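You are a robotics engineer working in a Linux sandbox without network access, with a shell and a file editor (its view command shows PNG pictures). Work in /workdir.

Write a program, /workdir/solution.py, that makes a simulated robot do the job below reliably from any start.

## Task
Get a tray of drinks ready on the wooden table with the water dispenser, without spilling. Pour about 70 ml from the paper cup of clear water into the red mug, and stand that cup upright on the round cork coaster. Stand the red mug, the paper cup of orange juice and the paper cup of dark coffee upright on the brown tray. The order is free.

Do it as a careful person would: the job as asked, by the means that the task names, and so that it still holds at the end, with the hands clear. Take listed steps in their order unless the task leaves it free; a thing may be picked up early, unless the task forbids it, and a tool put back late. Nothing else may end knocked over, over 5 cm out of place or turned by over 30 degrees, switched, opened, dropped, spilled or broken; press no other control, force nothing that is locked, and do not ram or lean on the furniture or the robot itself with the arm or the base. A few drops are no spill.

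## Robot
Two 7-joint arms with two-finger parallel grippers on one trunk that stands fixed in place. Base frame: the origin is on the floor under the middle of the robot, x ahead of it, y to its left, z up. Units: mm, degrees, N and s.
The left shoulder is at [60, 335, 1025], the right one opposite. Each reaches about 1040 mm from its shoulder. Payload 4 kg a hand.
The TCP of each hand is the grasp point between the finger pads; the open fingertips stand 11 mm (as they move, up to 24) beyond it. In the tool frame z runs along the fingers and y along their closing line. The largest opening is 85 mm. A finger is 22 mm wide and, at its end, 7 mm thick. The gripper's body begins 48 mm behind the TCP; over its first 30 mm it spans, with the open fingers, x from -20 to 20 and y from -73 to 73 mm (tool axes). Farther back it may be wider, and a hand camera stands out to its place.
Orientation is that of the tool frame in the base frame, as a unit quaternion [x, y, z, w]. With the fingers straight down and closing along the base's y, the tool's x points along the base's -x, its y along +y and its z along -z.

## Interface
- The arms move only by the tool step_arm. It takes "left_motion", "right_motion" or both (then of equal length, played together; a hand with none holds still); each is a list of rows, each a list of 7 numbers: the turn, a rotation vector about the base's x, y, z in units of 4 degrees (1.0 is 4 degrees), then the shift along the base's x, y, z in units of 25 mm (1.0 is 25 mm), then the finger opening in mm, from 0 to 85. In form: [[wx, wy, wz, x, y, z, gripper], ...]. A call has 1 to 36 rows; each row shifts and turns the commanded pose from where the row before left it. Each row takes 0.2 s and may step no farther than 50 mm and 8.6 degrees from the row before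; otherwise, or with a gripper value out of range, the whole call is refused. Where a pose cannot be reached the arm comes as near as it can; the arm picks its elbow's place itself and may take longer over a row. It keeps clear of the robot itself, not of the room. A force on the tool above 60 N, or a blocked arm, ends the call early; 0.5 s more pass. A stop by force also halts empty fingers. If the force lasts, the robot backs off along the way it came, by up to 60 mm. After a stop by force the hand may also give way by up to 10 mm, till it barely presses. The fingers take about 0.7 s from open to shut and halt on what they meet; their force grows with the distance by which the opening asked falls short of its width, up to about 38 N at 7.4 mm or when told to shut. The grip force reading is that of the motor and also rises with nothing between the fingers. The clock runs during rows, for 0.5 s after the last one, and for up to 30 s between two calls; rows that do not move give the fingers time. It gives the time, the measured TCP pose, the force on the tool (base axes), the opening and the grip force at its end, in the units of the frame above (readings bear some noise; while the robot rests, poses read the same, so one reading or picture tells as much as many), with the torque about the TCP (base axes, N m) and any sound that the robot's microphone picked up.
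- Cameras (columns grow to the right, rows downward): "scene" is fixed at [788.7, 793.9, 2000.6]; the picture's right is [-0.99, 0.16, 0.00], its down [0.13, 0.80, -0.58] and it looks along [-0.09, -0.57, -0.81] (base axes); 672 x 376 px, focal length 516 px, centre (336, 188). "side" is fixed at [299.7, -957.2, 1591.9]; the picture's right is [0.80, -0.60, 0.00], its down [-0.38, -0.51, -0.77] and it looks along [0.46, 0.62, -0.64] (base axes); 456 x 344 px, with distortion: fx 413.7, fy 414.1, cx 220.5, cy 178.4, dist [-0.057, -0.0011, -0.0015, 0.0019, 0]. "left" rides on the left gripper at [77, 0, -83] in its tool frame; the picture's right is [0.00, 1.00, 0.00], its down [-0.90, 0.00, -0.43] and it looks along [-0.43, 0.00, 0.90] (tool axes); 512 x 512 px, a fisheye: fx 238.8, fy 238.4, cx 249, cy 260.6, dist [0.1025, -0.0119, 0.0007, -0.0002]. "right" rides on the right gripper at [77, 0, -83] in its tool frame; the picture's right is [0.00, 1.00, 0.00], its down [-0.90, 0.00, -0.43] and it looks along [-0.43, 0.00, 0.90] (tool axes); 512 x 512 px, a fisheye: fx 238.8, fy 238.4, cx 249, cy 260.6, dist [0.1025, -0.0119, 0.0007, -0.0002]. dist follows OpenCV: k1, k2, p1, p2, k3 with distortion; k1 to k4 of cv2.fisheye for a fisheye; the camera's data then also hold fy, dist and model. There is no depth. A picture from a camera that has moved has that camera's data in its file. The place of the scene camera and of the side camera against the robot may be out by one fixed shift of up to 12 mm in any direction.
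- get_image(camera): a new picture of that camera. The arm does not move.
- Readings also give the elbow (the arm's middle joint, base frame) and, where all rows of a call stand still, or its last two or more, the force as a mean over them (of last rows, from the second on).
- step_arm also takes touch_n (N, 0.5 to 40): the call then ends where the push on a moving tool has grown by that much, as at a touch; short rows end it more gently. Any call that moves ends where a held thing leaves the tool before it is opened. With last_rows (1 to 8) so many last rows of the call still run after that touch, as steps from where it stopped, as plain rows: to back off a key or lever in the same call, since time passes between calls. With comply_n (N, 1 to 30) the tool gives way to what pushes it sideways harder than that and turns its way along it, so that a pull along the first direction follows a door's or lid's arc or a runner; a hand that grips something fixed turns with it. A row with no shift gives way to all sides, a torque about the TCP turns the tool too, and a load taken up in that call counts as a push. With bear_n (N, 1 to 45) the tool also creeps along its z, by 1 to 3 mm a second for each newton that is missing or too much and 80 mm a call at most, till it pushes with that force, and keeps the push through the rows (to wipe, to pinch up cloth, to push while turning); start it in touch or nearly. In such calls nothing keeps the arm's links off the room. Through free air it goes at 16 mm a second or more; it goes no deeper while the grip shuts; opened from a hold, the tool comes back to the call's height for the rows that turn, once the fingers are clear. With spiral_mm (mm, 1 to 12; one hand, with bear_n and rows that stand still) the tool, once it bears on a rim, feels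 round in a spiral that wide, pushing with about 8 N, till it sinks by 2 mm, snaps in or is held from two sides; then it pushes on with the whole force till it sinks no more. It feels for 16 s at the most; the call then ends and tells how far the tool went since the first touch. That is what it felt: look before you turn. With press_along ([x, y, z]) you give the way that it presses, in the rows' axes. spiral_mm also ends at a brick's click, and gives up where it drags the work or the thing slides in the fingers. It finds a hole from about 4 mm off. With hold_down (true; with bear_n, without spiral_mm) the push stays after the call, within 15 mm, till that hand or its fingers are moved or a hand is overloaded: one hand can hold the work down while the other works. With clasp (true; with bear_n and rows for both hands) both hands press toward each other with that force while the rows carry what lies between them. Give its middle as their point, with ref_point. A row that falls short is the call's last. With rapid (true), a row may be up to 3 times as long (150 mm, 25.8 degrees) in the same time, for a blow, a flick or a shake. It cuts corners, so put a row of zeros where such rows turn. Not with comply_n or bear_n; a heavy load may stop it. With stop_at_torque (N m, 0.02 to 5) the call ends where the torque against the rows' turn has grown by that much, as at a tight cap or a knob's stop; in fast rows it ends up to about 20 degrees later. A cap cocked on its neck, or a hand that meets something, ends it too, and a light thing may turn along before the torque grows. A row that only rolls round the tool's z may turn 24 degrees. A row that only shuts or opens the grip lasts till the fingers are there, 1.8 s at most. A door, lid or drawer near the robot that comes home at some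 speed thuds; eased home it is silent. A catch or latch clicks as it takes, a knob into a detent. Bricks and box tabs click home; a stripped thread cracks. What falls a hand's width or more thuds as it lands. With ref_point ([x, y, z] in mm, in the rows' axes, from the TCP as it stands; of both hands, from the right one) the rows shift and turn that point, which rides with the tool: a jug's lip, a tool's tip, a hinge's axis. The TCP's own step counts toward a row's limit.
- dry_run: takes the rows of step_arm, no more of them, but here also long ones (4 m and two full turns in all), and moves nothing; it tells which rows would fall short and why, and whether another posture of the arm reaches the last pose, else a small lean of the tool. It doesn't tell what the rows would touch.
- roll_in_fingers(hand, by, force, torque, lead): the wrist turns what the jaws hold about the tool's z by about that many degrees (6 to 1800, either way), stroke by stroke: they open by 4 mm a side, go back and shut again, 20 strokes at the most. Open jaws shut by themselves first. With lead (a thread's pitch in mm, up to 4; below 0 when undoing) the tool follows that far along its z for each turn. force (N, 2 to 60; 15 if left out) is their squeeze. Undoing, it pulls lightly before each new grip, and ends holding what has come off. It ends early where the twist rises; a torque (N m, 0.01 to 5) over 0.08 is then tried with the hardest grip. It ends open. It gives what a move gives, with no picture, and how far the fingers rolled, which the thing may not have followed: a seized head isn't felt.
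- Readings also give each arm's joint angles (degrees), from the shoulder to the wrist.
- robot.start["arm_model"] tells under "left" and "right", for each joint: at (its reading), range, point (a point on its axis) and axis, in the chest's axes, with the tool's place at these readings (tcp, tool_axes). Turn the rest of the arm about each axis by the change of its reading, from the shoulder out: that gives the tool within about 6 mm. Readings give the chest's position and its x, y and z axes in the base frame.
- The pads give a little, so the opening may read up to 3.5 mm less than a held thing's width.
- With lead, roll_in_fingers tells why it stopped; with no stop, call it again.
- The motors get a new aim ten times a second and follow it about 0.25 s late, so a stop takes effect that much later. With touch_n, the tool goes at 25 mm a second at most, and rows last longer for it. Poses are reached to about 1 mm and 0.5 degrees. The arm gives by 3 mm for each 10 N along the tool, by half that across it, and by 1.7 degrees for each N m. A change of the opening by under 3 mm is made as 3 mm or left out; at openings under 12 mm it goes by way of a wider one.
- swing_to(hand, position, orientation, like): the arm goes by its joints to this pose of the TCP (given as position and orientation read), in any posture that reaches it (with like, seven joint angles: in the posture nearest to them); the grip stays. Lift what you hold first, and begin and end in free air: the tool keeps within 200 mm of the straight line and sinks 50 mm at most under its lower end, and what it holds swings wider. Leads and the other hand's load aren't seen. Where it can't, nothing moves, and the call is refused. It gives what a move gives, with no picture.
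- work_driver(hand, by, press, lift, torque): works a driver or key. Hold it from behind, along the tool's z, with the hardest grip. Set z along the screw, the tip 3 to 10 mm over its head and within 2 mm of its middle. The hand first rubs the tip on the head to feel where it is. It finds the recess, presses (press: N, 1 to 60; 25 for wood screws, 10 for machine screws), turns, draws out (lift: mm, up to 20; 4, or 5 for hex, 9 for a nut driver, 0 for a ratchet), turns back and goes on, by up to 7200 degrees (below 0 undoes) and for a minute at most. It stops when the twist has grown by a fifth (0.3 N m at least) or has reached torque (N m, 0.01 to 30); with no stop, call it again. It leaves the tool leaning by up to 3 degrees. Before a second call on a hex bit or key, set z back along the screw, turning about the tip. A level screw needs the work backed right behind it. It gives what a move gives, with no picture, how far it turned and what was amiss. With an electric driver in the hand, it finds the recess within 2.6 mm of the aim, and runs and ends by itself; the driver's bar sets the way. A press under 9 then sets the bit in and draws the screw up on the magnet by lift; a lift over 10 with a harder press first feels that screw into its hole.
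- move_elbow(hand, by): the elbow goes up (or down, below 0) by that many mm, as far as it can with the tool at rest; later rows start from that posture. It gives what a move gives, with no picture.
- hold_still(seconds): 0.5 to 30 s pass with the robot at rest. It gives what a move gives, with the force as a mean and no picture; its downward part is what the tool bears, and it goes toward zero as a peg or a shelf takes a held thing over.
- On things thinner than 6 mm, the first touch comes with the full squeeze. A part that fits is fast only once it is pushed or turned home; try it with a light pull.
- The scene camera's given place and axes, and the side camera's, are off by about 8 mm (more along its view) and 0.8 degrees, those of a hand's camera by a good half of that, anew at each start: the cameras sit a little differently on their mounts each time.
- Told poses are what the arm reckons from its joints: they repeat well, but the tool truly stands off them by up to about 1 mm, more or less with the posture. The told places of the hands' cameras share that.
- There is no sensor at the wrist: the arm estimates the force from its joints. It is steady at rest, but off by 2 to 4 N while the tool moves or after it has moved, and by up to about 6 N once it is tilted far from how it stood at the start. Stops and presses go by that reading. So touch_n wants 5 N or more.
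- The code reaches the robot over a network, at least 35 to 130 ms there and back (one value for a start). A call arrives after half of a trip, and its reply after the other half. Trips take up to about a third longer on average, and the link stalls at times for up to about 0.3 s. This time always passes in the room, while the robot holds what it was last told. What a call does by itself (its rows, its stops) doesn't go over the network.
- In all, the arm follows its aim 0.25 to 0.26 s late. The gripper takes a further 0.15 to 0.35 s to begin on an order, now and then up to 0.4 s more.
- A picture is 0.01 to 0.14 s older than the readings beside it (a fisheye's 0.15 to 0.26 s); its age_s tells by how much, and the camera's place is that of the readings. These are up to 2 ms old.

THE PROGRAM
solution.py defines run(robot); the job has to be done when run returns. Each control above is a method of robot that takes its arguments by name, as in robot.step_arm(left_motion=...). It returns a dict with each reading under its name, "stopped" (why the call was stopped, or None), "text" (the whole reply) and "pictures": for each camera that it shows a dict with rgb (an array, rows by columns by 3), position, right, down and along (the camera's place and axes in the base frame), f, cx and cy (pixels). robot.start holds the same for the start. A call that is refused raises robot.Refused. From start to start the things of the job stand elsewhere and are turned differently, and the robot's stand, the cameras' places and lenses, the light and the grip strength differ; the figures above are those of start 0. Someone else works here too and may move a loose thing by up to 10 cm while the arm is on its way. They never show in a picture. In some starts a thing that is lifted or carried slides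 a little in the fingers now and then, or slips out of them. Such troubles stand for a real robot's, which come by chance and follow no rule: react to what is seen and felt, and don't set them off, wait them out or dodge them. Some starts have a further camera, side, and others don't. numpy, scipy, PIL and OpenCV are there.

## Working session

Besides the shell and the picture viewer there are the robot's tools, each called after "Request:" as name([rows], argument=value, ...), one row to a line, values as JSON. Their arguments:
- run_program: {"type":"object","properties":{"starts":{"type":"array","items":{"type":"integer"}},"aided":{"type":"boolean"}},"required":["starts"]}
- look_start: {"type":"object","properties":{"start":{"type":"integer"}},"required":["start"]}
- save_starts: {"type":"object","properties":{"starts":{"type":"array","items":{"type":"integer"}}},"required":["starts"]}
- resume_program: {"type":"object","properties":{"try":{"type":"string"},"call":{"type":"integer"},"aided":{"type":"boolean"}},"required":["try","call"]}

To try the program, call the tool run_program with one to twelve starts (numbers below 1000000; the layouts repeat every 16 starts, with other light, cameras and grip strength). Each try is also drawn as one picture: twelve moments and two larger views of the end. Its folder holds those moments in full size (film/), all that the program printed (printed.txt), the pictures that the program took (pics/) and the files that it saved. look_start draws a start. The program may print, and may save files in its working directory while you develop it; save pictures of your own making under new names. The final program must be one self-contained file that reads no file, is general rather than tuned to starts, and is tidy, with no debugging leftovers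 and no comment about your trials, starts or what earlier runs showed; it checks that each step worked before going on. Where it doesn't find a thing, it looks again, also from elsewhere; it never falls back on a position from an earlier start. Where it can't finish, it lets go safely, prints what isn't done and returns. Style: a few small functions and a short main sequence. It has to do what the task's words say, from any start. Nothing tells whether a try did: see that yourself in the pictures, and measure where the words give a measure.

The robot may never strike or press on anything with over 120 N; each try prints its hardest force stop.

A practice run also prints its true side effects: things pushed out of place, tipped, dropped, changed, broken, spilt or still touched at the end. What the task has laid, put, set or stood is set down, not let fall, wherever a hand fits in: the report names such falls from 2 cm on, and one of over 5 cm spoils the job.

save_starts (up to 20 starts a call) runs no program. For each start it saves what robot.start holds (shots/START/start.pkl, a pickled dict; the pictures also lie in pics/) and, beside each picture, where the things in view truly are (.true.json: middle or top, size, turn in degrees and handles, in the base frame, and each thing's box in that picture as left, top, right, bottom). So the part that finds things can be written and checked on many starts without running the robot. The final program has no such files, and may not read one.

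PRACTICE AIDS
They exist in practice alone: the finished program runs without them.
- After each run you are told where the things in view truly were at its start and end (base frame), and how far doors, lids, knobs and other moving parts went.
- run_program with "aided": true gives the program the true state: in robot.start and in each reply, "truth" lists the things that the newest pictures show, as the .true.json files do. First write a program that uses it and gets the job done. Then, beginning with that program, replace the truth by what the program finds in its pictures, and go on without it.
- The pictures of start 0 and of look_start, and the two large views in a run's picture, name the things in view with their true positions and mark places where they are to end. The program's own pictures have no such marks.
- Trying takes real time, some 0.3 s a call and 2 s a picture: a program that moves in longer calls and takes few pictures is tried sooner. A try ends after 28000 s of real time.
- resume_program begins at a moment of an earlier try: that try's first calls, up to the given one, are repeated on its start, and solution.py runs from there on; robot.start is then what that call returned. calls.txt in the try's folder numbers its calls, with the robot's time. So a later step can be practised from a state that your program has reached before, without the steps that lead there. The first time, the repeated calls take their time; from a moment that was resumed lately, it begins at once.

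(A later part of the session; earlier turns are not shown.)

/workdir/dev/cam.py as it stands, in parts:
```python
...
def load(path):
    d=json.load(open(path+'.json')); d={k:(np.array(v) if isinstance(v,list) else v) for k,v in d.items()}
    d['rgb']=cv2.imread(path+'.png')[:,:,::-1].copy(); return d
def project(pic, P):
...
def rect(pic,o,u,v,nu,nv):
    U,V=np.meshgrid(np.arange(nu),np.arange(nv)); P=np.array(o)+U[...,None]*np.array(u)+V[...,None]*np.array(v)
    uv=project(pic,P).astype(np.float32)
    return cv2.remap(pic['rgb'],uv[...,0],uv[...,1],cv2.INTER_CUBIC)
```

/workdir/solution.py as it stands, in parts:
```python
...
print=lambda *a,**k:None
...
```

Request:
run_program(starts=[8,9,10,11,12,13,14,15], aided=true)

```text
start 8: the program ran to its end; ended at 76 s after 32 calls; force stops 0; side effects: none; picture: runs/005_start8/film.png
truly, at the start (base frame, mm): paper cup middle [795.0, 82.0, 790.0], turned 153.0 degrees; mug middle [661.0, -110.0, 797.0], turned 173.0 degrees; coaster top [596.0, 15.0, 756.0], turned -88.0 degrees; tray top [611.0, -493.0, 754.0], turned 46.0 degrees; paper cup middle [649.0, 294.0, 790.0], turned 20.0 degrees; paper cup middle [907.0, 143.0, 790.0], turned 49.0 degrees
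truly, at the end (base frame, mm): paper cup middle [795.0, 82.0, 790.0], turned 153.0 degrees; mug middle [661.0, -110.0, 797.0], turned 173.0 degrees; coaster top [596.0, 15.0, 756.0], turned -88.0 degrees; tray top [611.0, -493.0, 754.0], turned 46.0 degrees; paper cup middle [649.0, 294.0, 790.0], turned 20.0 degrees; paper cup middle [907.0, 143.0, 790.0], turned 49.0 degrees
truly, parts that move: hot tap lever turns from 0 (shut) to 13 (open) degrees: -0 at the start, -0 to -0 on the way, -0 at the end; cold tap lever turns from 0 (shut) to 13 (open) degrees: -0 at the start, -0 to -0 on the way, -0 at the end; dispenser power switch turns from -12 (shut) to 12 (open) degrees: -12 at the start, -12 to -12 on the way, -12 at the end; dispenser heat switch turns from -12 (shut) to 12 (open) degrees: -12 at the start, -12 to -12 on the way, -12 at the end

start 9: the program ran to its end; ended at 77 s after 32 calls; force stops 0; side effects: none; picture: runs/005_start9/film.png
truly, at the start (base frame, mm): paper cup middle [805.0, 66.0, 790.0], turned 95.0 degrees; mug middle [601.0, -61.0, 797.0], turned 62.0 degrees; coaster top [648.0, 143.0, 756.0], turned 37.0 degrees; tray top [678.0, -522.0, 754.0], turned -57.0 degrees; paper cup middle [673.0, 320.0, 790.0], turned 64.0 degrees; paper cup middle [859.0, 162.0, 790.0], turned 3.0 degrees; coaster middle [648.0, 143.0, 753.0], turned 37.0 degrees
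truly, at the end (base frame, mm): paper cup middle [805.0, 66.0, 790.0], turned 95.0 degrees; mug middle [601.0, -61.0, 797.0], turned 62.0 degrees; coaster top [648.0, 143.0, 756.0], turned 37.0 degrees; tray top [678.0, -522.0, 754.0], turned -57.0 degrees; paper cup middle [673.0, 320.0, 790.0], turned 64.0 degrees; paper cup middle [859.0, 162.0, 790.0], turned 3.0 degrees
truly, parts that move: hot tap lever turns from 0 (shut) to 13 (open) degrees: -0 at the start, -0 to -0 on the way, -0 at the end; cold tap lever turns from 0 (shut) to 13 (open) degrees: -0 at the start, -0 to -0 on the way, -0 at the end; dispenser power switch turns from -12 (shut) to 12 (open) degrees: -12 at the start, -12 to -12 on the way, -12 at the end; dispenser heat switch turns from -12 (shut) to 12 (open) degrees: -12 at the start, -12 to -12 on the way, -12 at the end

start 10: the program ran to its end; ended at 73 s after 32 calls; force stops 0; side effects: none; picture: runs/005_start10/film.png
truly, at the start (base frame, mm): paper cup middle [783.0, 83.0, 790.0], turned -59.0 degrees; mug middle [732.0, -224.0, 797.0], turned -86.0 degrees; coaster top [653.0, -16.0, 756.0], turned 162.0 degrees; tray top [817.0, -563.0, 754.0], turned -20.0 degrees; paper cup middle [663.0, 290.0, 790.0], turned 136.0 degrees; paper cup middle [947.0, 182.0, 790.0], turned 122.0 degrees
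truly, at the end (base frame, mm): paper cup middle [783.0, 83.0, 790.0], turned -59.0 degrees; mug middle [732.0, -224.0, 797.0], turned -86.0 degrees; coaster top [653.0, -16.0, 756.0], turned 162.0 degrees; tray top [817.0, -563.0, 754.0], turned -20.0 degrees; paper cup middle [663.0, 290.0, 790.0], turned 136.0 degrees; paper cup middle [947.0, 182.0, 790.0], turned 122.0 degrees
truly, parts that move: hot tap lever turns from 0 (shut) to 13 (open) degrees: -0 at the start, -0 to -0 on the way, -0 at the end; cold tap lever turns from 0 (shut) to 13 (open) degrees: -0 at the start, -0 to -0 on the way, -0 at the end; dispenser power switch turns from -12 (shut) to 12 (open) degrees: -12 at the start, -12 to -12 on the way, -12 at the end; dispenser heat switch turns from -12 (shut) to 12 (open) degrees: -12 at the start, -12 to -12 on the way, -12 at the end

start 11: the program ran to its end; ended at 75 s after 32 calls; force stops 0; side effects: none; picture: runs/005_start11/film.png
truly, at the start (base frame, mm): paper cup middle [791.0, 142.0, 790.0], turned -131.0 degrees; mug middle [780.0, 2.0, 797.0], turned -90.0 degrees; coaster top [658.0, 47.0, 756.0], turned -143.0 degrees; tray top [690.0, -329.0, 754.0], turned -84.0 degrees; paper cup middle [741.0, 384.0, 790.0], turned 112.0 degrees; paper cup middle [929.0, 201.0, 790.0], turned 39.0 degrees; coaster middle [658.0, 47.0, 753.0], turned -143.0 degrees
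truly, at the end (base frame, mm): paper cup middle [791.0, 142.0, 790.0], turned -131.0 degrees; mug middle [780.0, 2.0, 797.0], turned -90.0 degrees; coaster top [658.0, 47.0, 756.0], turned -143.0 degrees; tray top [690.0, -329.0, 754.0], turned -84.0 degrees; paper cup middle [741.0, 384.0, 790.0], turned 112.0 degrees; paper cup middle [929.0, 201.0, 790.0], turned 39.0 degrees
truly, parts that move: hot tap lever turns from 0 (shut) to 13 (open) degrees: -0 at the start, -0 to -0 on the way, -0 at the end; cold tap lever turns from 0 (shut) to 13 (open) degrees: -0 at the start, -0 to -0 on the way, -0 at the end; dispenser power switch turns from -12 (shut) to 12 (open) degrees: -12 at the start, -12 to -12 on the way, -12 at the end; dispenser heat switch turns from -12 (shut) to 12 (open) degrees: -12 at the start, -12 to -12 on the way, -12 at the end

start 12: the program ran to its end; ended at 77 s after 32 calls; force stops 0; side effects: none; picture: runs/005_start12/film.png
truly, at the start (base frame, mm): paper cup middle [867.0, 54.0, 790.0], turned -94.0 degrees; mug middle [994.0, 41.0, 797.0], turned -86.0 degrees; coaster top [718.0, 96.0, 756.0], turned -177.0 degrees; tray top [709.0, -463.0, 754.0], turned 36.0 degrees; paper cup middle [797.0, 324.0, 790.0], turned -102.0 degrees; paper cup middle [972.0, 219.0, 790.0], turned 145.0 degrees
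truly, at the end (base frame, mm): paper cup middle [867.0, 54.0, 790.0], turned -94.0 degrees; mug middle [994.0, 41.0, 797.0], turned -86.0 degrees; coaster top [718.0, 96.0, 756.0], turned -177.0 degrees; tray top [709.0, -463.0, 754.0], turned 36.0 degrees; paper cup middle [797.0, 324.0, 790.0], turned -102.0 degrees; paper cup middle [972.0, 219.0, 790.0], turned 145.0 degrees
truly, parts that move: hot tap lever turns from 0 (shut) to 13 (open) degrees: -0 at the start, -0 to -0 on the way, -0 at the end; cold tap lever turns from 0 (shut) to 13 (open) degrees: -0 at the start, -0 to -0 on the way, -0 at the end; dispenser power switch turns from -12 (shut) to 12 (open) degrees: -12 at the start, -12 to -12 on the way, -12 at the end; dispenser heat switch turns from -12 (shut) to 12 (open) degrees: -12 at the start, -12 to -12 on the way, -12 at the end

start 13: the program ran to its end; ended at 74 s after 32 calls; force stops 0; side effects: none; picture: runs/005_start13/film.png
truly, at the start (base frame, mm): paper cup middle [879.0, 20.0, 790.0], turned 8.0 degrees; mug middle [659.0, -54.0, 797.0], turned -39.0 degrees; coaster top [692.0, 130.0, 756.0], turned 28.0 degrees; tray top [679.0, -521.0, 754.0], turned -12.0 degrees; paper cup middle [847.0, 157.0, 790.0], turned 158.0 degrees; paper cup middle [955.0, 201.0, 790.0], turned -125.0 degrees; coaster middle [692.0, 130.0, 753.0], turned 28.0 degrees
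truly, at the end (base frame, mm): paper cup middle [879.0, 20.0, 790.0], turned 8.0 degrees; mug middle [659.0, -54.0, 797.0], turned -39.0 degrees; coaster top [692.0, 130.0, 756.0], turned 28.0 degrees; tray top [679.0, -521.0, 754.0], turned -12.0 degrees; paper cup middle [847.0, 157.0, 790.0], turned 158.0 degrees; paper cup middle [955.0, 201.0, 790.0], turned -125.0 degrees
truly, parts that move: hot tap lever turns from 0 (shut) to 13 (open) degrees: -0 at the start, -0 to -0 on the way, -0 at the end; cold tap lever turns from 0 (shut) to 13 (open) degrees: -0 at the start, -0 to -0 on the way, -0 at the end; dispenser power switch turns from -12 (shut) to 12 (open) degrees: -12 at the start, -12 to -12 on the way, -12 at the end

start 14: the program ran to its end; ended at 76 s after 32 calls; force stops 0; side effects: none; picture: runs/005_start14/film.png
truly, at the start (base frame, mm): paper cup middle [776.0, 57.0, 790.0], turned 43.0 degrees; mug middle [597.0, 1.0, 797.0], turned -116.0 degrees; coaster top [623.0, 199.0, 756.0], turned 137.0 degrees; tray top [664.0, -535.0, 754.0], turned -141.0 degrees; paper cup middle [813.0, 365.0, 790.0], turned 64.0 degrees; paper cup middle [944.0, 193.0, 790.0], turned 98.0 degrees
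truly, at the end (base frame, mm): paper cup middle [776.0, 57.0, 790.0], turned 43.0 degrees; mug middle [597.0, 1.0, 797.0], turned -116.0 degrees; coaster top [623.0, 199.0, 756.0], turned 137.0 degrees; tray top [664.0, -535.0, 754.0], turned -141.0 degrees; paper cup middle [813.0, 365.0, 790.0], turned 64.0 degrees; paper cup middle [944.0, 193.0, 790.0], turned 98.0 degrees
truly, parts that move: hot tap lever turns from 0 (shut) to 13 (open) degrees: -0 at the start, -0 to -0 on the way, -0 at the end; cold tap lever turns from 0 (shut) to 13 (open) degrees: -0 at the start, -0 to -0 on the way, -0 at the end; dispenser power switch turns from -12 (shut) to 12 (open) degrees: -12 at the start, -12 to -12 on the way, -12 at the end

start 15: the program ran to its end; ended at 77 s after 32 calls; force stops 0; side effects: none; picture: runs/005_start15/film.png
truly, at the start (base frame, mm): paper cup middle [524.0, -423.0, 790.0], turned -12.0 degrees; mug middle [466.0, -592.0, 797.0], turned -86.0 degrees; coaster top [362.0, -288.0, 756.0], turned 125.0 degrees; tray top [389.0, -973.0, 754.0], turned -107.0 degrees; paper cup middle [712.0, -146.0, 790.0], turned 180.0 degrees; paper cup middle [700.0, -367.0, 790.0], turned 96.0 degrees; hot tap lever middle [593.0, -635.0, 913.0], turned to -0.0 degrees (shut 0.0, open 13.0); coaster middle [362.0, -288.0, 753.0], turned 125.0 degrees; cold tap lever middle [593.0, -729.0, 913.0], turned to -0.0 degrees (shut 0.0, open 13.0); drip grille middle [597.0, -682.0, 776.0], turned -90.0 degrees
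truly, at the end (base frame, mm): paper cup middle [524.0, -423.0, 790.0], turned -12.0 degrees; mug middle [466.0, -592.0, 797.0], turned -86.0 degrees; coaster top [362.0, -288.0, 756.0], turned 125.0 degrees; tray top [389.0, -973.0, 754.0], turned -107.0 degrees; paper cup middle [712.0, -146.0, 790.0], turned 180.0 degrees; paper cup middle [700.0, -367.0, 790.0], turned 96.0 degrees; hot tap lever middle [593.0, -635.0, 913.0], turned to -0.0 degrees (shut 0.0, open 13.0); cold tap lever middle [593.0, -729.0, 913.0], turned to -0.0 degrees (shut 0.0, open 13.0)
truly, parts that move: hot tap lever turns from 0 (shut) to 13 (open) degrees: -0 at the start, -0 to -0 on the way, -0 at the end; cold tap lever turns from 0 (shut) to 13 (open) degrees: -0 at the start, -0 to -0 on the way, -0 at the end
```

```bash
cd /workdir; cat > dev/data.py <<'EOF'
import pickle,glob,numpy as np
from scipy.spatial.transform import Rotation as Rot
def survey(i):
    f=glob.glob(f'/workdir/runs/00[45]_start{i}/log.pkl')[0]; L=pickle.load(open(f,'rb'))
    views=[]
    for tag,cam,r,last in L[:-1]:
        p=r['pictures'][cam]; views.append(dict(tag=tag,hand=cam,pic=p,p=np.array(last[cam+'_position']),R=Rot.from_quat(last[cam+'_orientation']).as_matrix()))
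    return views,L[-1][2]
EOF
python3 - <<'EOF'
import sys; sys.path.insert(0,'dev')
from data import *; import cv2
rows=[]
for i in (2,6,9,15):
    v,t=survey(i); rows.append(np.hstack([cv2.resize(v[k]['pic']['rgb'][:400,:,::-1],(384,300),interpolation=cv2.INTER_AREA) for k in (0,1,2,3,4)]))
cv2.imwrite('dev/v.png',np.vstack(rows))
for i in range(16):
    v,t=survey(i); print(i,[x.get('centre') for x in t if x['name']=='water dispenser'],[x['size'] for x in t if x['name']=='water dispenser'],[x['handles'] for x in t if x['name']=='hot tap lever'], sorted(set(x['name'] for x in t)) if i==0 else '')
EOF
```

```text
0 [[1056.0, -232.0, 933.0]] [[278.0, 268.0, 367.0]] [[[931.0, -185.0, 889.0]]] ['coaster', 'cold tap lever', 'dispenser heat switch', 'dispenser power switch', 'drip grille', 'drip tray', 'hot tap lever', 'mug', 'paper cup', 'tray', 'water dispenser']
1 [[956.0, -182.0, 933.0]] [[278.0, 268.0, 367.0]] [[[831.0, -135.0, 889.0]]] 
2 [[656.0, -632.0, 933.0]] [[278.0, 268.0, 367.0]] [[[531.0, -585.0, 889.0]]] 
3 [[1006.0, -132.0, 933.0]] [[278.0, 268.0, 367.0]] [[[881.0, -85.0, 889.0]]] 
4 [[1006.0, -132.0, 933.0]] [[278.0, 268.0, 367.0]] [[[881.0, -85.0, 889.0]]] 
5 [[1006.0, -232.0, 933.0]] [[278.0, 268.0, 367.0]] [[[881.0, -185.0, 889.0]]] 
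6 [[1006.0, -182.0, 933.0]] [[278.0, 268.0, 367.0]] [[[881.0, -135.0, 889.0]]] 
7 [[1006.0, -182.0, 933.0]] [[278.0, 268.0, 367.0]] [[[881.0, -135.0, 889.0]]] 
8 [[956.0, -182.0, 933.0]] [[278.0, 268.0, 367.0]] [[[831.0, -135.0, 889.0]]] 
9 [[956.0, -182.0, 933.0]] [[278.0, 268.0, 367.0]] [[[831.0, -135.0, 889.0]]] 
10 [[1006.0, -232.0, 933.0]] [[278.0, 268.0, 367.0]] [[[881.0, -185.0, 889.0]]] 
11 [[1006.0, -132.0, 933.0]] [[278.0, 268.0, 367.0]] [[[881.0, -85.0, 889.0]]] 
12 [[1056.0, -182.0, 933.0]] [[278.0, 268.0, 367.0]] [[[931.0, -135.0, 889.0]]] 
13 [[1006.0, -232.0, 933.0]] [[278.0, 268.0, 367.0]] [[[881.0, -185.0, 889.0]]] 
14 [[956.0, -182.0, 933.0]] [[278.0, 268.0, 367.0]] [[[831.0, -135.0, 889.0]]] 
15 [] [] [[[581.0, -635.0, 889.0]]] 
```

View /workdir/dev/v.png

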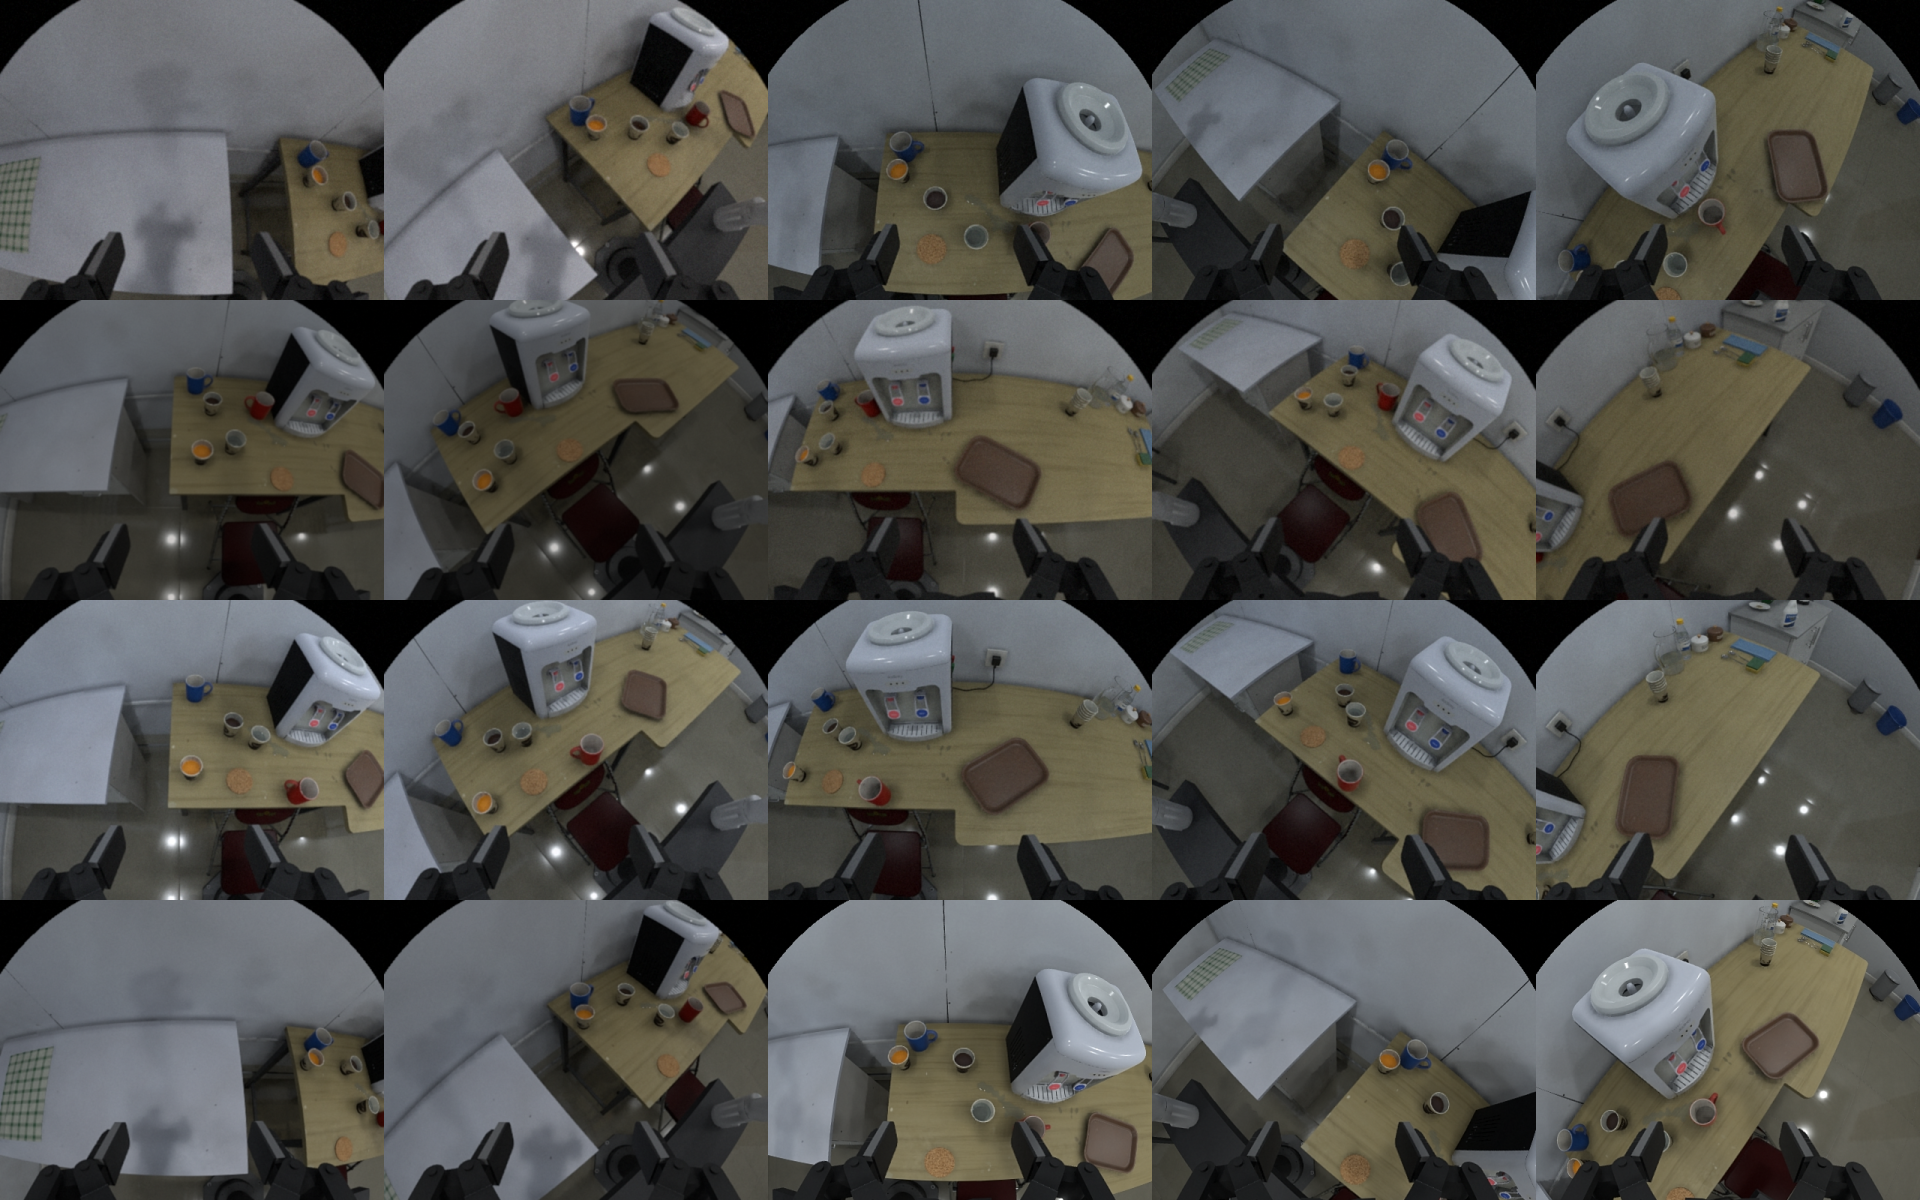

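```bash
cd /workdir; cat > dev/t2.py <<'EOF'
import sys; sys.path.insert(0,'dev')
from data import *; from cam import *; import collections
np.set_printoptions(precision=2,suppress=True,linewidth=200)
S=collections.defaultdict(list)
def samp(pic,P):
    uv=project(pic,P); 
    if (np.hypot(uv[:,0]-249,uv[:,1]-260)>270).any() or (uv[:,1]>290).any() or uv.min()<2 or uv.max()>509: return None
    c=pic['rgb'][uv[:,1].round().astype(int),uv[:,0].round().astype(int)].astype(float); return np.median(c,0)
g=np.random.default_rng(0)
for i in range(16):
    V,T=survey(i)
    hot=[t for t in T if t['name']=='hot tap lever'][0]['handles'][0]; off=np.array([hot[0]-931,hot[1]+185,0])
    for v in V:
        pic=v['pic']; rgb=pic['rgb'].astype(float)+1
        u=np.log(rgb[...,0]/rgb[...,1]); w=np.log(rgb[...,2]/rgb[...,1])
        m=(abs(u-.1)<.12)&(w<-.3)&(w>-.8)&(rgb[...,1]>40)
        if m.sum()<3000: continue
        wood=np.median(rgb[m],0); S['wood_abs'].append([np.log(wood[1]),np.log(wood[0]/wood[1]),np.log(wood[2]/wood[1])])
        def add(n,P):
            c=samp(pic,np.array(P,float))
            if c is not None:
                l=np.log((c+1)/wood); S[n].append([l[1],l[0]-l[1],l[2]-l[1]])
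        d=g.uniform(-1,1,(40,3))*[1,1,0]
        add('floor',off+[450,330,0]+d*60); add('wall',off+[1250,100,950]+d[:,::-1]*60); add('woodnear',off+[1050,-60,750]+d*15); add('woodfar',off+[700,-900,750]+d*40)
        add('chair',off+[480,-100,450]+d*50)
        k=0
        for t in T:
            if t['name']=='coaster' and 'top' in t: add('coaster',t['top']+d*28)
            if t['name']=='tray': add('tray',t['top']+d*50)
            if t['name'] in('mug','paper cup'):
                c=np.array(t['centre']); e=(pic['position']-c)*[1,1,0]; D=np.linalg.norm(e); e/=D
                if t['name']=='mug':
                    if D>200: add('mug',c+e*37+d[:,::-1]*[5,5,15])
                else:
                    ray=c+[0,0,40]-pic['position']; sl=np.hypot(*ray[:2])/-ray[2]
                    if sl<1: add('cup%d'%k,c+[0,0,40]+e*min(20,sl*20)+d*6)
                    k+=1
for n,a in S.items():
    a=np.array(a); print(n,len(a),*[np.percentile(a[:,j],[0,5,50,95,100]) for j in range(3)])
EOF
python3 dev/t2.py
```

```text
wood_abs 176 [4.09 4.28 4.53 4.74 4.8 ] [0.01 0.04 0.07 0.12 0.13] [-0.37 -0.36 -0.33 -0.31 -0.3 ]
wall 62 [0.02 0.07 0.13 0.25 0.36] [-0.15 -0.13 -0.11 -0.1  -0.1 ] [0.34 0.35 0.36 0.38 0.4 ]
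woodnear 150 [-2.3  -1.68 -0.29  0.04  0.23] [-0.12 -0.1  -0.01  1.5   2.04] [-0.25 -0.07  0.    0.33  0.36]
mug 125 [-2.58 -2.33 -1.38 -0.79 -0.24] [-1.19 -1.08  1.06  1.83  2.11] [-0.57 -0.26 -0.    1.05  1.1 ]
coaster 95 [-0.2  -0.15  0.    0.12  0.26] [0.14 0.16 0.17 0.18 0.19] [-0.08 -0.07 -0.05 -0.02 -0.02]
tray 92 [-0.55 -0.52 -0.33 -0.13 -0.04] [0.04 0.07 0.11 0.14 0.15] [0.14 0.15 0.18 0.22 0.24]
cup1 64 [-0.1  -0.07  0.07  0.24  0.27] [0.35 0.36 0.39 0.42 0.44] [-1.72 -1.48 -0.84 -0.63 -0.56]
cup2 22 [-1.79 -1.44 -1.   -0.74 -0.46] [-0.    0.06  0.14  0.36  0.69] [-0.37  0.03  0.23  0.28  0.29]
woodfar 55 [0.03 0.04 0.11 0.33 0.4 ] [-0.03 -0.02 -0.01  0.01  0.01] [-0.    0.    0.02  0.05  0.08]
chair 13 [-2.2  -2.09 -1.71  0.26  0.28] [0.   0.07 0.6  0.83 0.84] [-0.07 -0.    0.33  0.38  0.4 ]
floor 24 [-2.29 -1.61 -0.6  -0.4   0.13] [-0.09 -0.08 -0.06  0.5   0.98] [-0.04  0.18  0.2   0.27  0.32]
cup0 66 [-0.56 -0.45 -0.34 -0.15  0.07] [-0.18 -0.15 -0.13 -0.1  -0.04] [0.13 0.26 0.28 0.31 0.33]
```

```bash
cd /workdir; cat > dev/t3.py <<'EOF'
import sys; sys.path.insert(0,'dev')
from data import *; from cam import *
tiles=[]
for i in (2,6,10,12):
    V,T=survey(i); row=[]
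    for k in (1,3,5,10):
        pic=V[k]['pic']
        for t in T:
            if t['name'] in('mug','paper cup'):
                c=np.array([*t['centre'][:2],t['foot_top_z'][1]])
                im=rect(pic,c+[70,70,0],[0,-1.2,0],[-1.2,0,0],116,116)
                row.append(np.clip(im[:,:,::-1]*1.5,0,255).astype(np.uint8))
    tiles.append(np.hstack(row))
cv2.imwrite('dev/v.png',np.vstack(tiles))
EOF
python3 dev/t3.py
```

```text
Traceback (most recent call last):
  File "/workdir/dev/t3.py", line 14, in <module>
    cv2.imwrite('dev/v.png',np.vstack(tiles))
                            ~~~~~~~~~^^^^^^^
ValueError: all the input array dimensions except for the concatenation axis must match exactly, but along dimension 1, the array at index 0 has size 2320 and the array at index 2 has size 1856
```

View /workdir/dev/v.png

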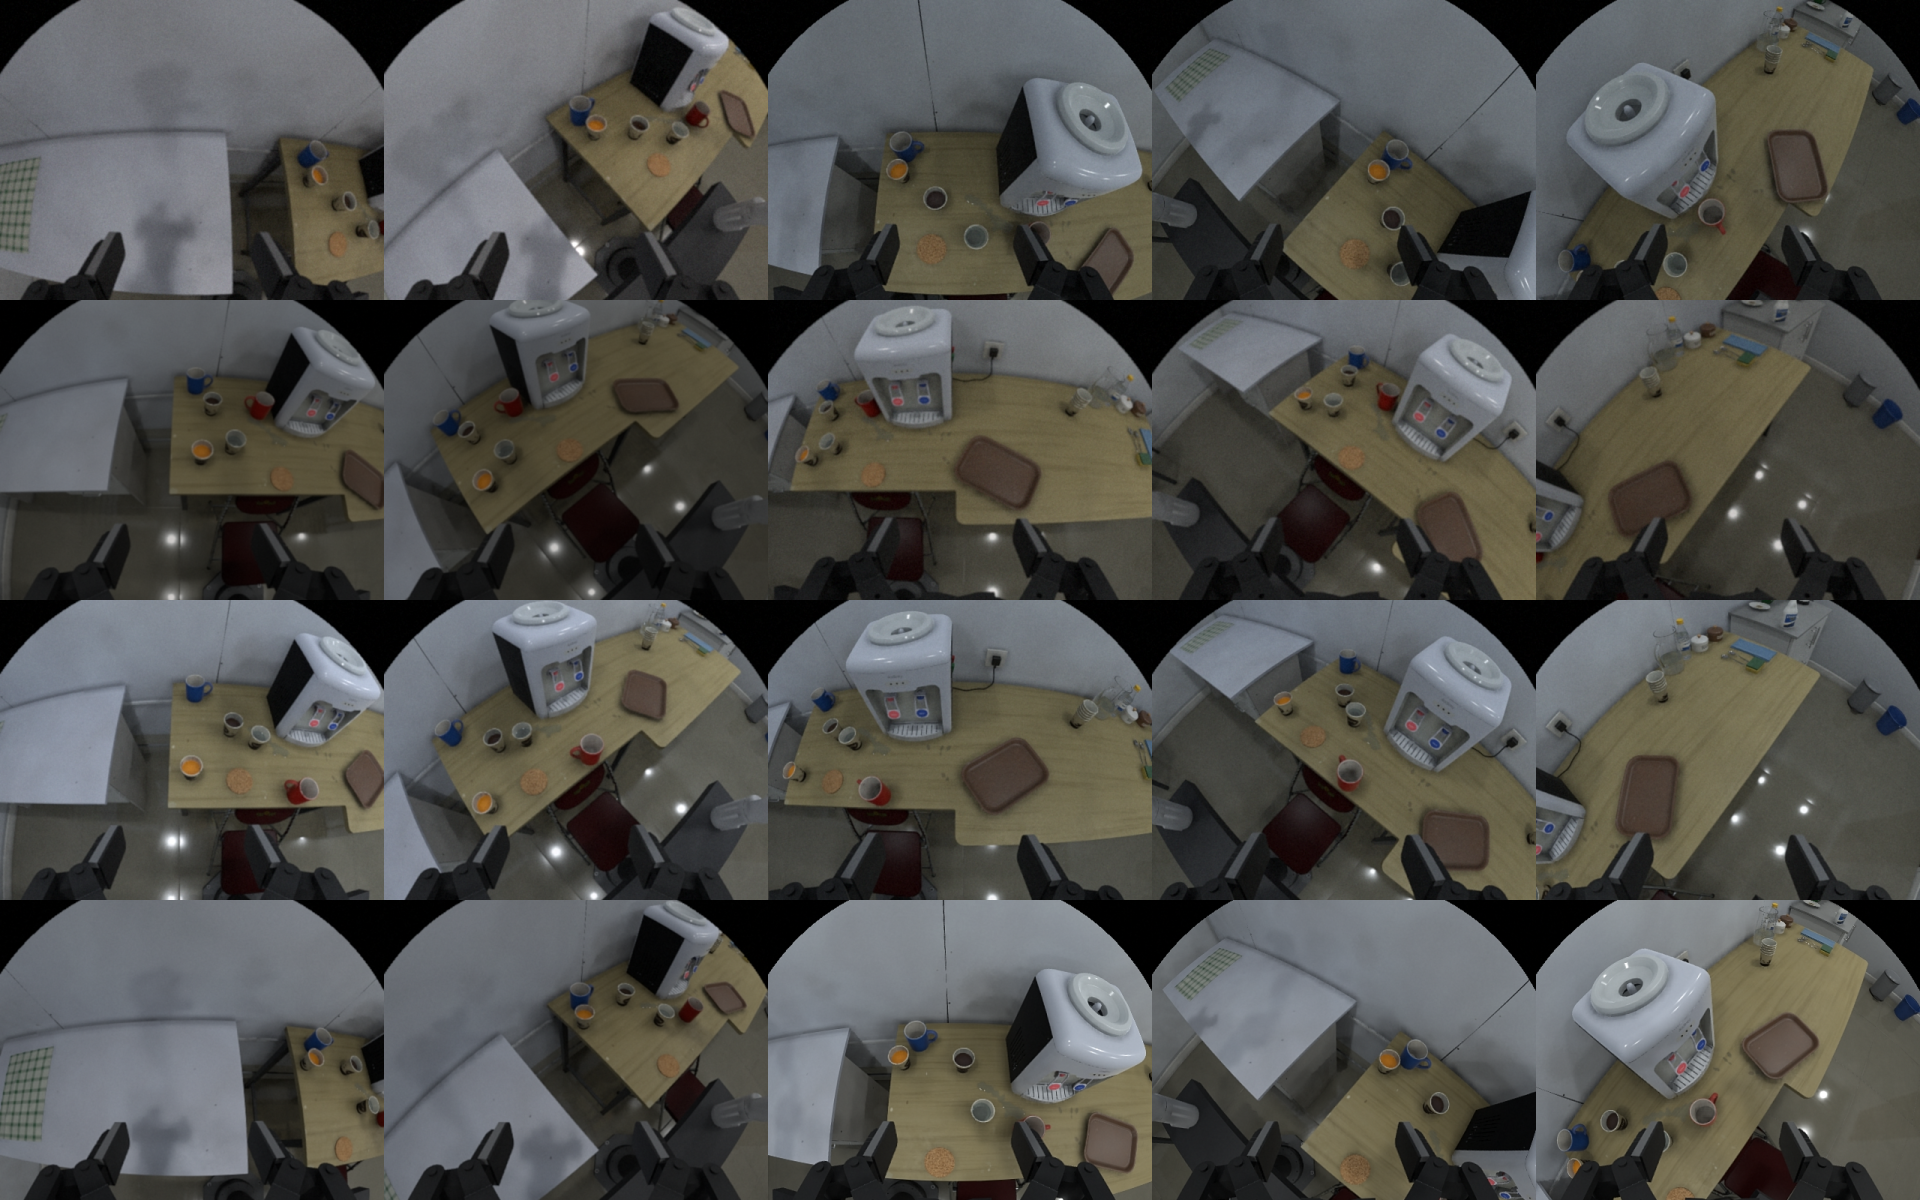

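```bash
cd /workdir; python3 - <<'EOF'
import sys; sys.path.insert(0,'dev')
from data import *
for i in range(16):
    V,T=survey(i); L=[(t['name'],t['centre']) for t in T if t['name'] in('mug','paper cup')]
    if len(L)!=4: print(i,L)
EOF
cat >> dev/data.py <<'EOF'
def vessels(T):
    out=[]
    for t in T:
        if t['name'] in('mug','paper cup') and all(np.hypot(*(np.array(t['centre'])-o['centre'])[:2])>5 for o in out): out.append(t)
    return out
EOF
sed -i 's/for t in T:/for t in vessels(T):/' dev/t3.py; python3 dev/t3.py
```

```text
2 [('paper cup', [443.0, -398.0, 790.0]), ('mug', [430.0, -581.0, 797.0]), ('paper cup', [655.0, -144.0, 790.0]), ('paper cup', [559.0, -274.0, 790.0]), ('mug', [750.0, -168.0, 797.0])]
5 [('paper cup', [865.0, 33.0, 790.0]), ('mug', [705.0, -113.0, 797.0]), ('paper cup', [789.0, 231.0, 790.0]), ('paper cup', [938.0, 194.0, 790.0]), ('mug', [1100.0, 232.0, 797.0])]
6 [('paper cup', [779.0, 168.0, 790.0]), ('mug', [973.0, 45.0, 797.0]), ('paper cup', [733.0, 287.0, 790.0]), ('paper cup', [964.0, 238.0, 790.0]), ('mug', [1100.0, 282.0, 797.0])]
11 [('paper cup', [791.0, 142.0, 790.0]), ('mug', [780.0, 2.0, 797.0]), ('paper cup', [741.0, 384.0, 790.0]), ('paper cup', [929.0, 201.0, 790.0]), ('mug', [1100.0, 332.0, 797.0])]
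12 [('paper cup', [867.0, 54.0, 790.0]), ('mug', [994.0, 41.0, 797.0]), ('paper cup', [797.0, 324.0, 790.0]), ('paper cup', [972.0, 219.0, 790.0]), ('mug', [1150.0, 282.0, 797.0])]
15 [('paper cup', [524.0, -423.0, 790.0]), ('mug', [466.0, -592.0, 797.0]), ('paper cup', [712.0, -146.0, 790.0]), ('paper cup', [700.0, -367.0, 790.0]), ('mug', [800.0, -218.0, 797.0])]Traceback (most recent call last):
  File "/workdir/dev/t3.py", line 14, in <module>
    cv2.imwrite('dev/v.png',np.vstack(tiles))
                            ~~~~~~~~~^^^^^^^
    return _nx.concatenate(arrs, 0, dtype=dtype, casting=casting)
           ~~~~~~~~~~~~~~~^^^^^^^^^^^^^^^^^^^^^^^^^^^^^^^^^^^^^^^
ValueError: all the input array dimensions except for the concatenation axis must match exactly, but along dimension 1, the array at index 0 has size 2320 and the array at index 2 has size 1856
```

```bash
cd /workdir; cat >> dev/data.py <<'EOF'
def truth(T):
    hot=[t for t in T if t['name']=='hot tap lever'][0]['handles'][0]; off=np.array([hot[0]-931,hot[1]+185,0.])
    cups=[t for t in T if t['name']=='paper cup']; mug=[t for t in T if t['name']=='mug'][0]
    rim=lambda t:np.array([*t['centre'][:2],t['foot_top_z'][1]])
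    d=dict(water=rim(cups[0]),juice=rim(cups[1]),coffee=rim(cups[2]),mug=rim(mug),other=off+[1150,232,845])
    tray=[t for t in T if t['name']=='tray'][0]
    return d,dict(off=off,handle=mug['yaw'],tray=np.array(tray['top']),tray_yaw=tray['yaw'],coaster=np.array([t['top'] for t in T if t['name']=='coaster' and 'top' in t][0]))
EOF
cat > dev/t3.py <<'EOF'
import sys; sys.path.insert(0,'dev')
from data import *; from cam import *
tiles=[]
for i in (2,6,10,12):
    V,T=survey(i); row=[]
    for k in (1,3,5):
        for c in truth(T)[0].values():
            im=rect(V[k]['pic'],c+[70,70,0],[0,-1.2,0],[-1.2,0,0],116,116)
            row.append(np.clip(im[:,:,::-1]*1.5,0,255).astype(np.uint8))
    tiles.append(np.hstack(row))
cv2.imwrite('dev/v.png',np.vstack(tiles))
EOF
rm dev/v.png; python3 dev/t3.py
```

```text
(no output)
```

View /workdir/dev/v.png

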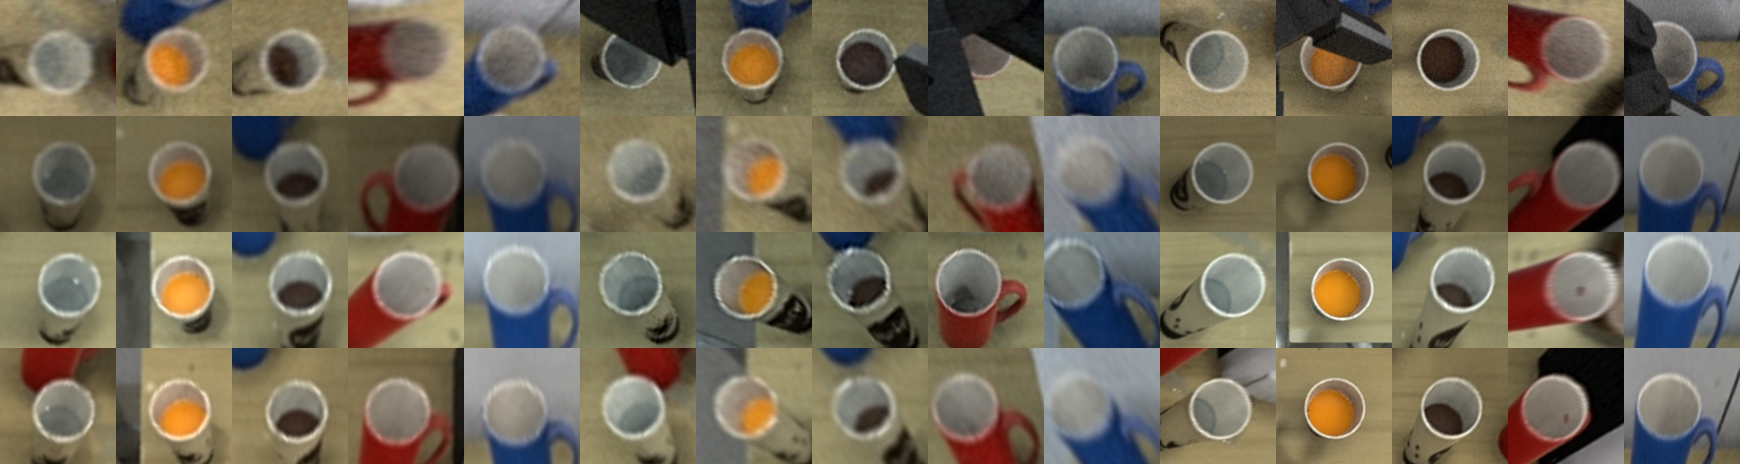

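```bash
cd /workdir; mkdir -p src; cat > src/a_vision.py <<'EOF'
import cv2
import numpy as np
from scipy import ndimage
from scipy.optimize import least_squares
from scipy.spatial.transform import Rotation

UP = np.array([0.0, 0.0, 1.0])
TABLE = 750.0
CUP_R, CUP_H = 35.0, 80.0
MUG_R, MUG_H = 39.0, 95.0
LENS = np.array([77.0, 0.0, -83.0])


def heading(degrees):
    """Level unit vectors in the given directions."""
    a = np.radians(degrees)
    return np.stack([np.cos(a), np.sin(a), 0 * a], -1)


def bearing(v):
    return np.degrees(np.arctan2(v[..., 1], v[..., 0]))


def flat(v):
    """Level length of vectors."""
    return np.hypot(v[..., 0], v[..., 1])


def turn(rotvec):
    return Rotation.from_rotvec(rotvec, degrees=True).as_matrix()


class View:
    """A hand camera's picture; mount is that camera's correction (shift, turn) in tool axes."""

    def __init__(self, hand, picture, tcp, axes, mount):
        self.hand, self.picture, self.tcp, self.axes, self.mount = hand, picture, tcp, axes, mount
        rgb = cv2.GaussianBlur(picture["rgb"].astype(np.float32), (0, 0), 0.7) + 4
        self.white = np.log(np.minimum(rgb[..., 0], rgb[..., 2]))
        r, g, b = np.moveaxis(np.log(cv2.GaussianBlur(rgb, (0, 0), 0.7)), 2, 0)
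        colour = np.dstack([g, r - g, b - g])
        wood = (abs(r - g - 0.07) < 0.1) & (abs(b - g + 0.36) < 0.14) & (g > 3.6)
        self.colour = colour - (np.median(colour[wood], 0) if wood.sum() > 500 else np.float32([4.5, 0.07, -0.31]))

    @property
    def eye(self):
        return np.asarray(self.picture["position"]) + self.axes @ self.mount[:3]

    def pixels(self, points):
        p = self.picture
        twist = turn(self.axes @ self.mount[3:])
        c = (points - self.eye) @ twist @ np.column_stack([p["right"], p["down"], p["along"]])
        off = flat(c) + 1e-9
        angle = np.minimum(np.arctan2(off, c[..., 2]), 1.5)
        scale = angle * np.polyval([*p["dist"][::-1], 1], angle ** 2) / off
        return np.stack([p["cx"] + p["f"] * scale * c[..., 0], p["cy"] + p["fy"] * scale * c[..., 1]], -1)

    def sample(self, image, points):
        uv = self.pixels(points).astype(np.float32)
        grid = uv.reshape(-1, uv.shape[-2], 2)
        return cv2.remap(image, grid, None, cv2.INTER_LINEAR).reshape(uv.shape[:-1] + image.shape[2:])

    def sees(self, points):
        """Whether points lie in the lens's circle and are not hidden by the open gripper."""
        uv = self.pixels(points)
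        inside = (flat(uv - 256) < 275) & (abs(uv - 256) < 252).all(-1)
        ray = (points - self.eye) @ self.axes
        t = (11 - LENS[0]) / np.minimum(ray[..., 0], -1e-6)
        y, z = abs(ray[..., 1] * t), LENS[2] + ray[..., 2] * t
        hidden = (z < -30) | ((y > 31 + np.minimum(z + 5, 0) * 0.4) & (y < 56 - np.minimum(z, 0)) & (z < 40 - (y - 31)))
        return inside & ~hidden


def grid(centre, half, step):
    """A level square of points; rows run along x, columns along y."""
    line = np.arange(-half, half + step / 2, step)
    x, y = np.meshgrid(line, line, indexing="ij")
    return np.asarray(centre) + np.dstack([x, y, 0 * x])


def ring_candidates(view, z, radius, step=2.5):
    """Places at height z where a circle of that radius is whiter inside than outside."""
    points = grid([*view.eye[:2], z], min(1.9 * (view.eye[2] - z), 800), step)
    white = cv2.GaussianBlur(view.sample(view.white, points), (0, 0), 0.8)
    gx, gy = np.gradient(white)
    weight = view.sees(points) / (np.hypot(gx, gy) + 0.02)
    k = grid([0, 0, 0], step * np.ceil(radius / step + 3), step)
    ring = np.exp(-0.5 * ((flat(k) - radius) / 2.0) ** 2)
    ring = -ring / ring.sum() / (flat(k) + 1e-9)
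    score = cv2.filter2D(gx * weight, -1, ring * k[..., 0]) + cv2.filter2D(gy * weight, -1, ring * k[..., 1])
    return points[(score == ndimage.maximum_filter(score, 15)) & (score > 0.25)]


def edge_offsets(view, image, ring, outward, reach):
    """For each point of a ring, how far outward the image falls most steeply, and how steeply."""
    steps = np.linspace(-reach, reach, 41)
    profile = view.sample(image, ring[:, None] + steps[:, None] * outward[:, None])
    fall = -ndimage.gaussian_filter1d(profile, 1.5, order=1, mode="nearest") * np.hanning(45)[2:-2] ** 0.3
    best = np.clip(fall.argmax(1), 1, 39)
    a, b, c = (fall[np.arange(len(best)), best + i] for i in (-1, 0, 1))
    shift = np.clip(0.5 * (a - c) / np.minimum(a - 2 * b + c, -1e-9), -1, 1)
    return steps[best] + shift * reach / 20, b * 20 / reach


def fit_rim(view, centre, radius):
    """Fits a level circle to a rim. Gives its centre, its radius and the share of it that was seen."""
    out = heading(np.arange(0, 360, 5))
    basis = np.column_stack([out[:, :2], np.ones(len(out))])
    pixel = np.linalg.norm(centre - view.eye) / view.picture["f"]
    for reach in (5 + pixel, 2 + 1.5 * pixel, 1 + 1.5 * pixel):
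        ring = centre + radius * out
        offset, fall = edge_offsets(view, view.white, ring, out, reach)
        good = view.sees(ring) & (fall * pixel > 0.015)
        if good.sum() < 20:
            return centre, radius, 0.0
        weight = good * 1.0
        for _ in range(6):
            change = np.linalg.lstsq(basis * weight[:, None], offset * weight, rcond=None)[0]
            miss = (offset - basis @ change) / (0.3 + 0.4 * pixel)
            weight = good / (1 + miss ** 2)
        centre, radius = centre + [*change[:2], 0], radius + change[2]
    return centre, radius, np.mean(good & (abs(miss) < 1.3))
EOF
cat > dev/t4.py <<'EOF'
import sys,time; sys.path[:0]=['dev','src']
from data import *; from a_vision import *
np.set_printoptions(precision=1,suppress=True,linewidth=200)
out=[]; t0=time.time()
for i in range(16):
    V,T=survey(i); tr,_=truth(T)
    for k,v in enumerate(V):
        view=View(v['hand'],v['pic'],v['p'],v['R'],np.zeros(6))
        for z,r in ((830,35),(845,38)):
            for c in ring_candidates(view,z,r):
                c2,r2,q=fit_rim(view,c,r)
                n=min(tr,key=lambda n:flat(tr[n]-c2)); d=flat(tr[n]-c2)
                out.append((i,k,z,n if d<45 else None,c2,r2,q,np.linalg.norm(c2-view.eye),view.eye[2]-z))
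print(time.time()-t0)
pickle.dump(out,open('dev/rims.pkl','wb'))
for z in (830,845):
  for n in ('water','juice','coffee','mug','other',None):
    a=np.array([(o[5],o[6],o[7]) for o in out if o[3]==n and o[2]==z]); 
    print(z,n,len(a),'r',np.percentile(a[:,0],[5,50,95]),'q',np.percentile(a[:,1]*100,[5,25,50,75,95,100]))
EOF
python3 dev/t4.py
python3 - <<'EOF'
import sys; sys.path[:0]=['dev','src']
from data import *; from a_vision import *
ims=[]
for i,k in ((0,0),(10,3),(5,7)):
    v=survey(i)[0][k]; view=View(v['hand'],v['pic'],v['p'],v['R'],np.zeros(6))
    P=np.random.default_rng(0).normal(size=(400000,3))*300+view.eye; uv=view.pixels(P); s=view.sees(P)
    im=np.clip(v['pic']['rgb'][:,:,::-1]*2.,0,255).astype(np.uint8); ok=(uv>0).all(1)&(uv<511).all(1)&~s
    im[uv[ok,1].astype(int),uv[ok,0].astype(int)]=(0,255,0); ims.append(im)
cv2.imwrite('dev/v.png',np.hstack(ims))
EOF
```

```text
44.64874625205994
830 water 224 r [33.3 36.8 39. ] q [ 33.3  49.7  95.8 100.  100.  100. ]
830 juice 124 r [32.3 35.8 38.8] q [ 33.3  46.9  56.2  98.6 100.  100. ]
830 coffee 191 r [29.7 36.3 39.5] q [ 38.2  50.   59.7  95.8 100.  100. ]
830 mug 100 r [32.7 35.3 41.2] q [ 30.6  39.9  50.7  61.1  94.6 100. ]
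830 other 56 r [33.  40.8 42.4] q [ 42.   64.9  89.6  95.8 100.  100. ]
830 None 10938 r [31.9 35.4 41.3] q [25.  37.5 44.4 52.8 66.7 98.6]
845 water 253 r [33.8 37.3 40.3] q [ 31.9  45.8  95.8 100.  100.  100. ]
845 juice 186 r [33.6 37.  39.9] q [ 37.5  50.   97.9 100.  100.  100. ]
845 coffee 279 r [34.2 37.5 40.6] q [ 38.9  48.6  65.3  98.6 100.  100. ]
845 mug 183 r [37.1 39.3 41.8] q [ 32.2  52.8  95.8 100.  100.  100. ]
845 other 94 r [38.1 40.5 42. ] q [ 52.2  79.2  89.6  94.4 100.  100. ]
845 None 9263 r [35.1 38.5 43.5] q [ 25.   36.1  43.1  51.4  65.3 100. ]
```

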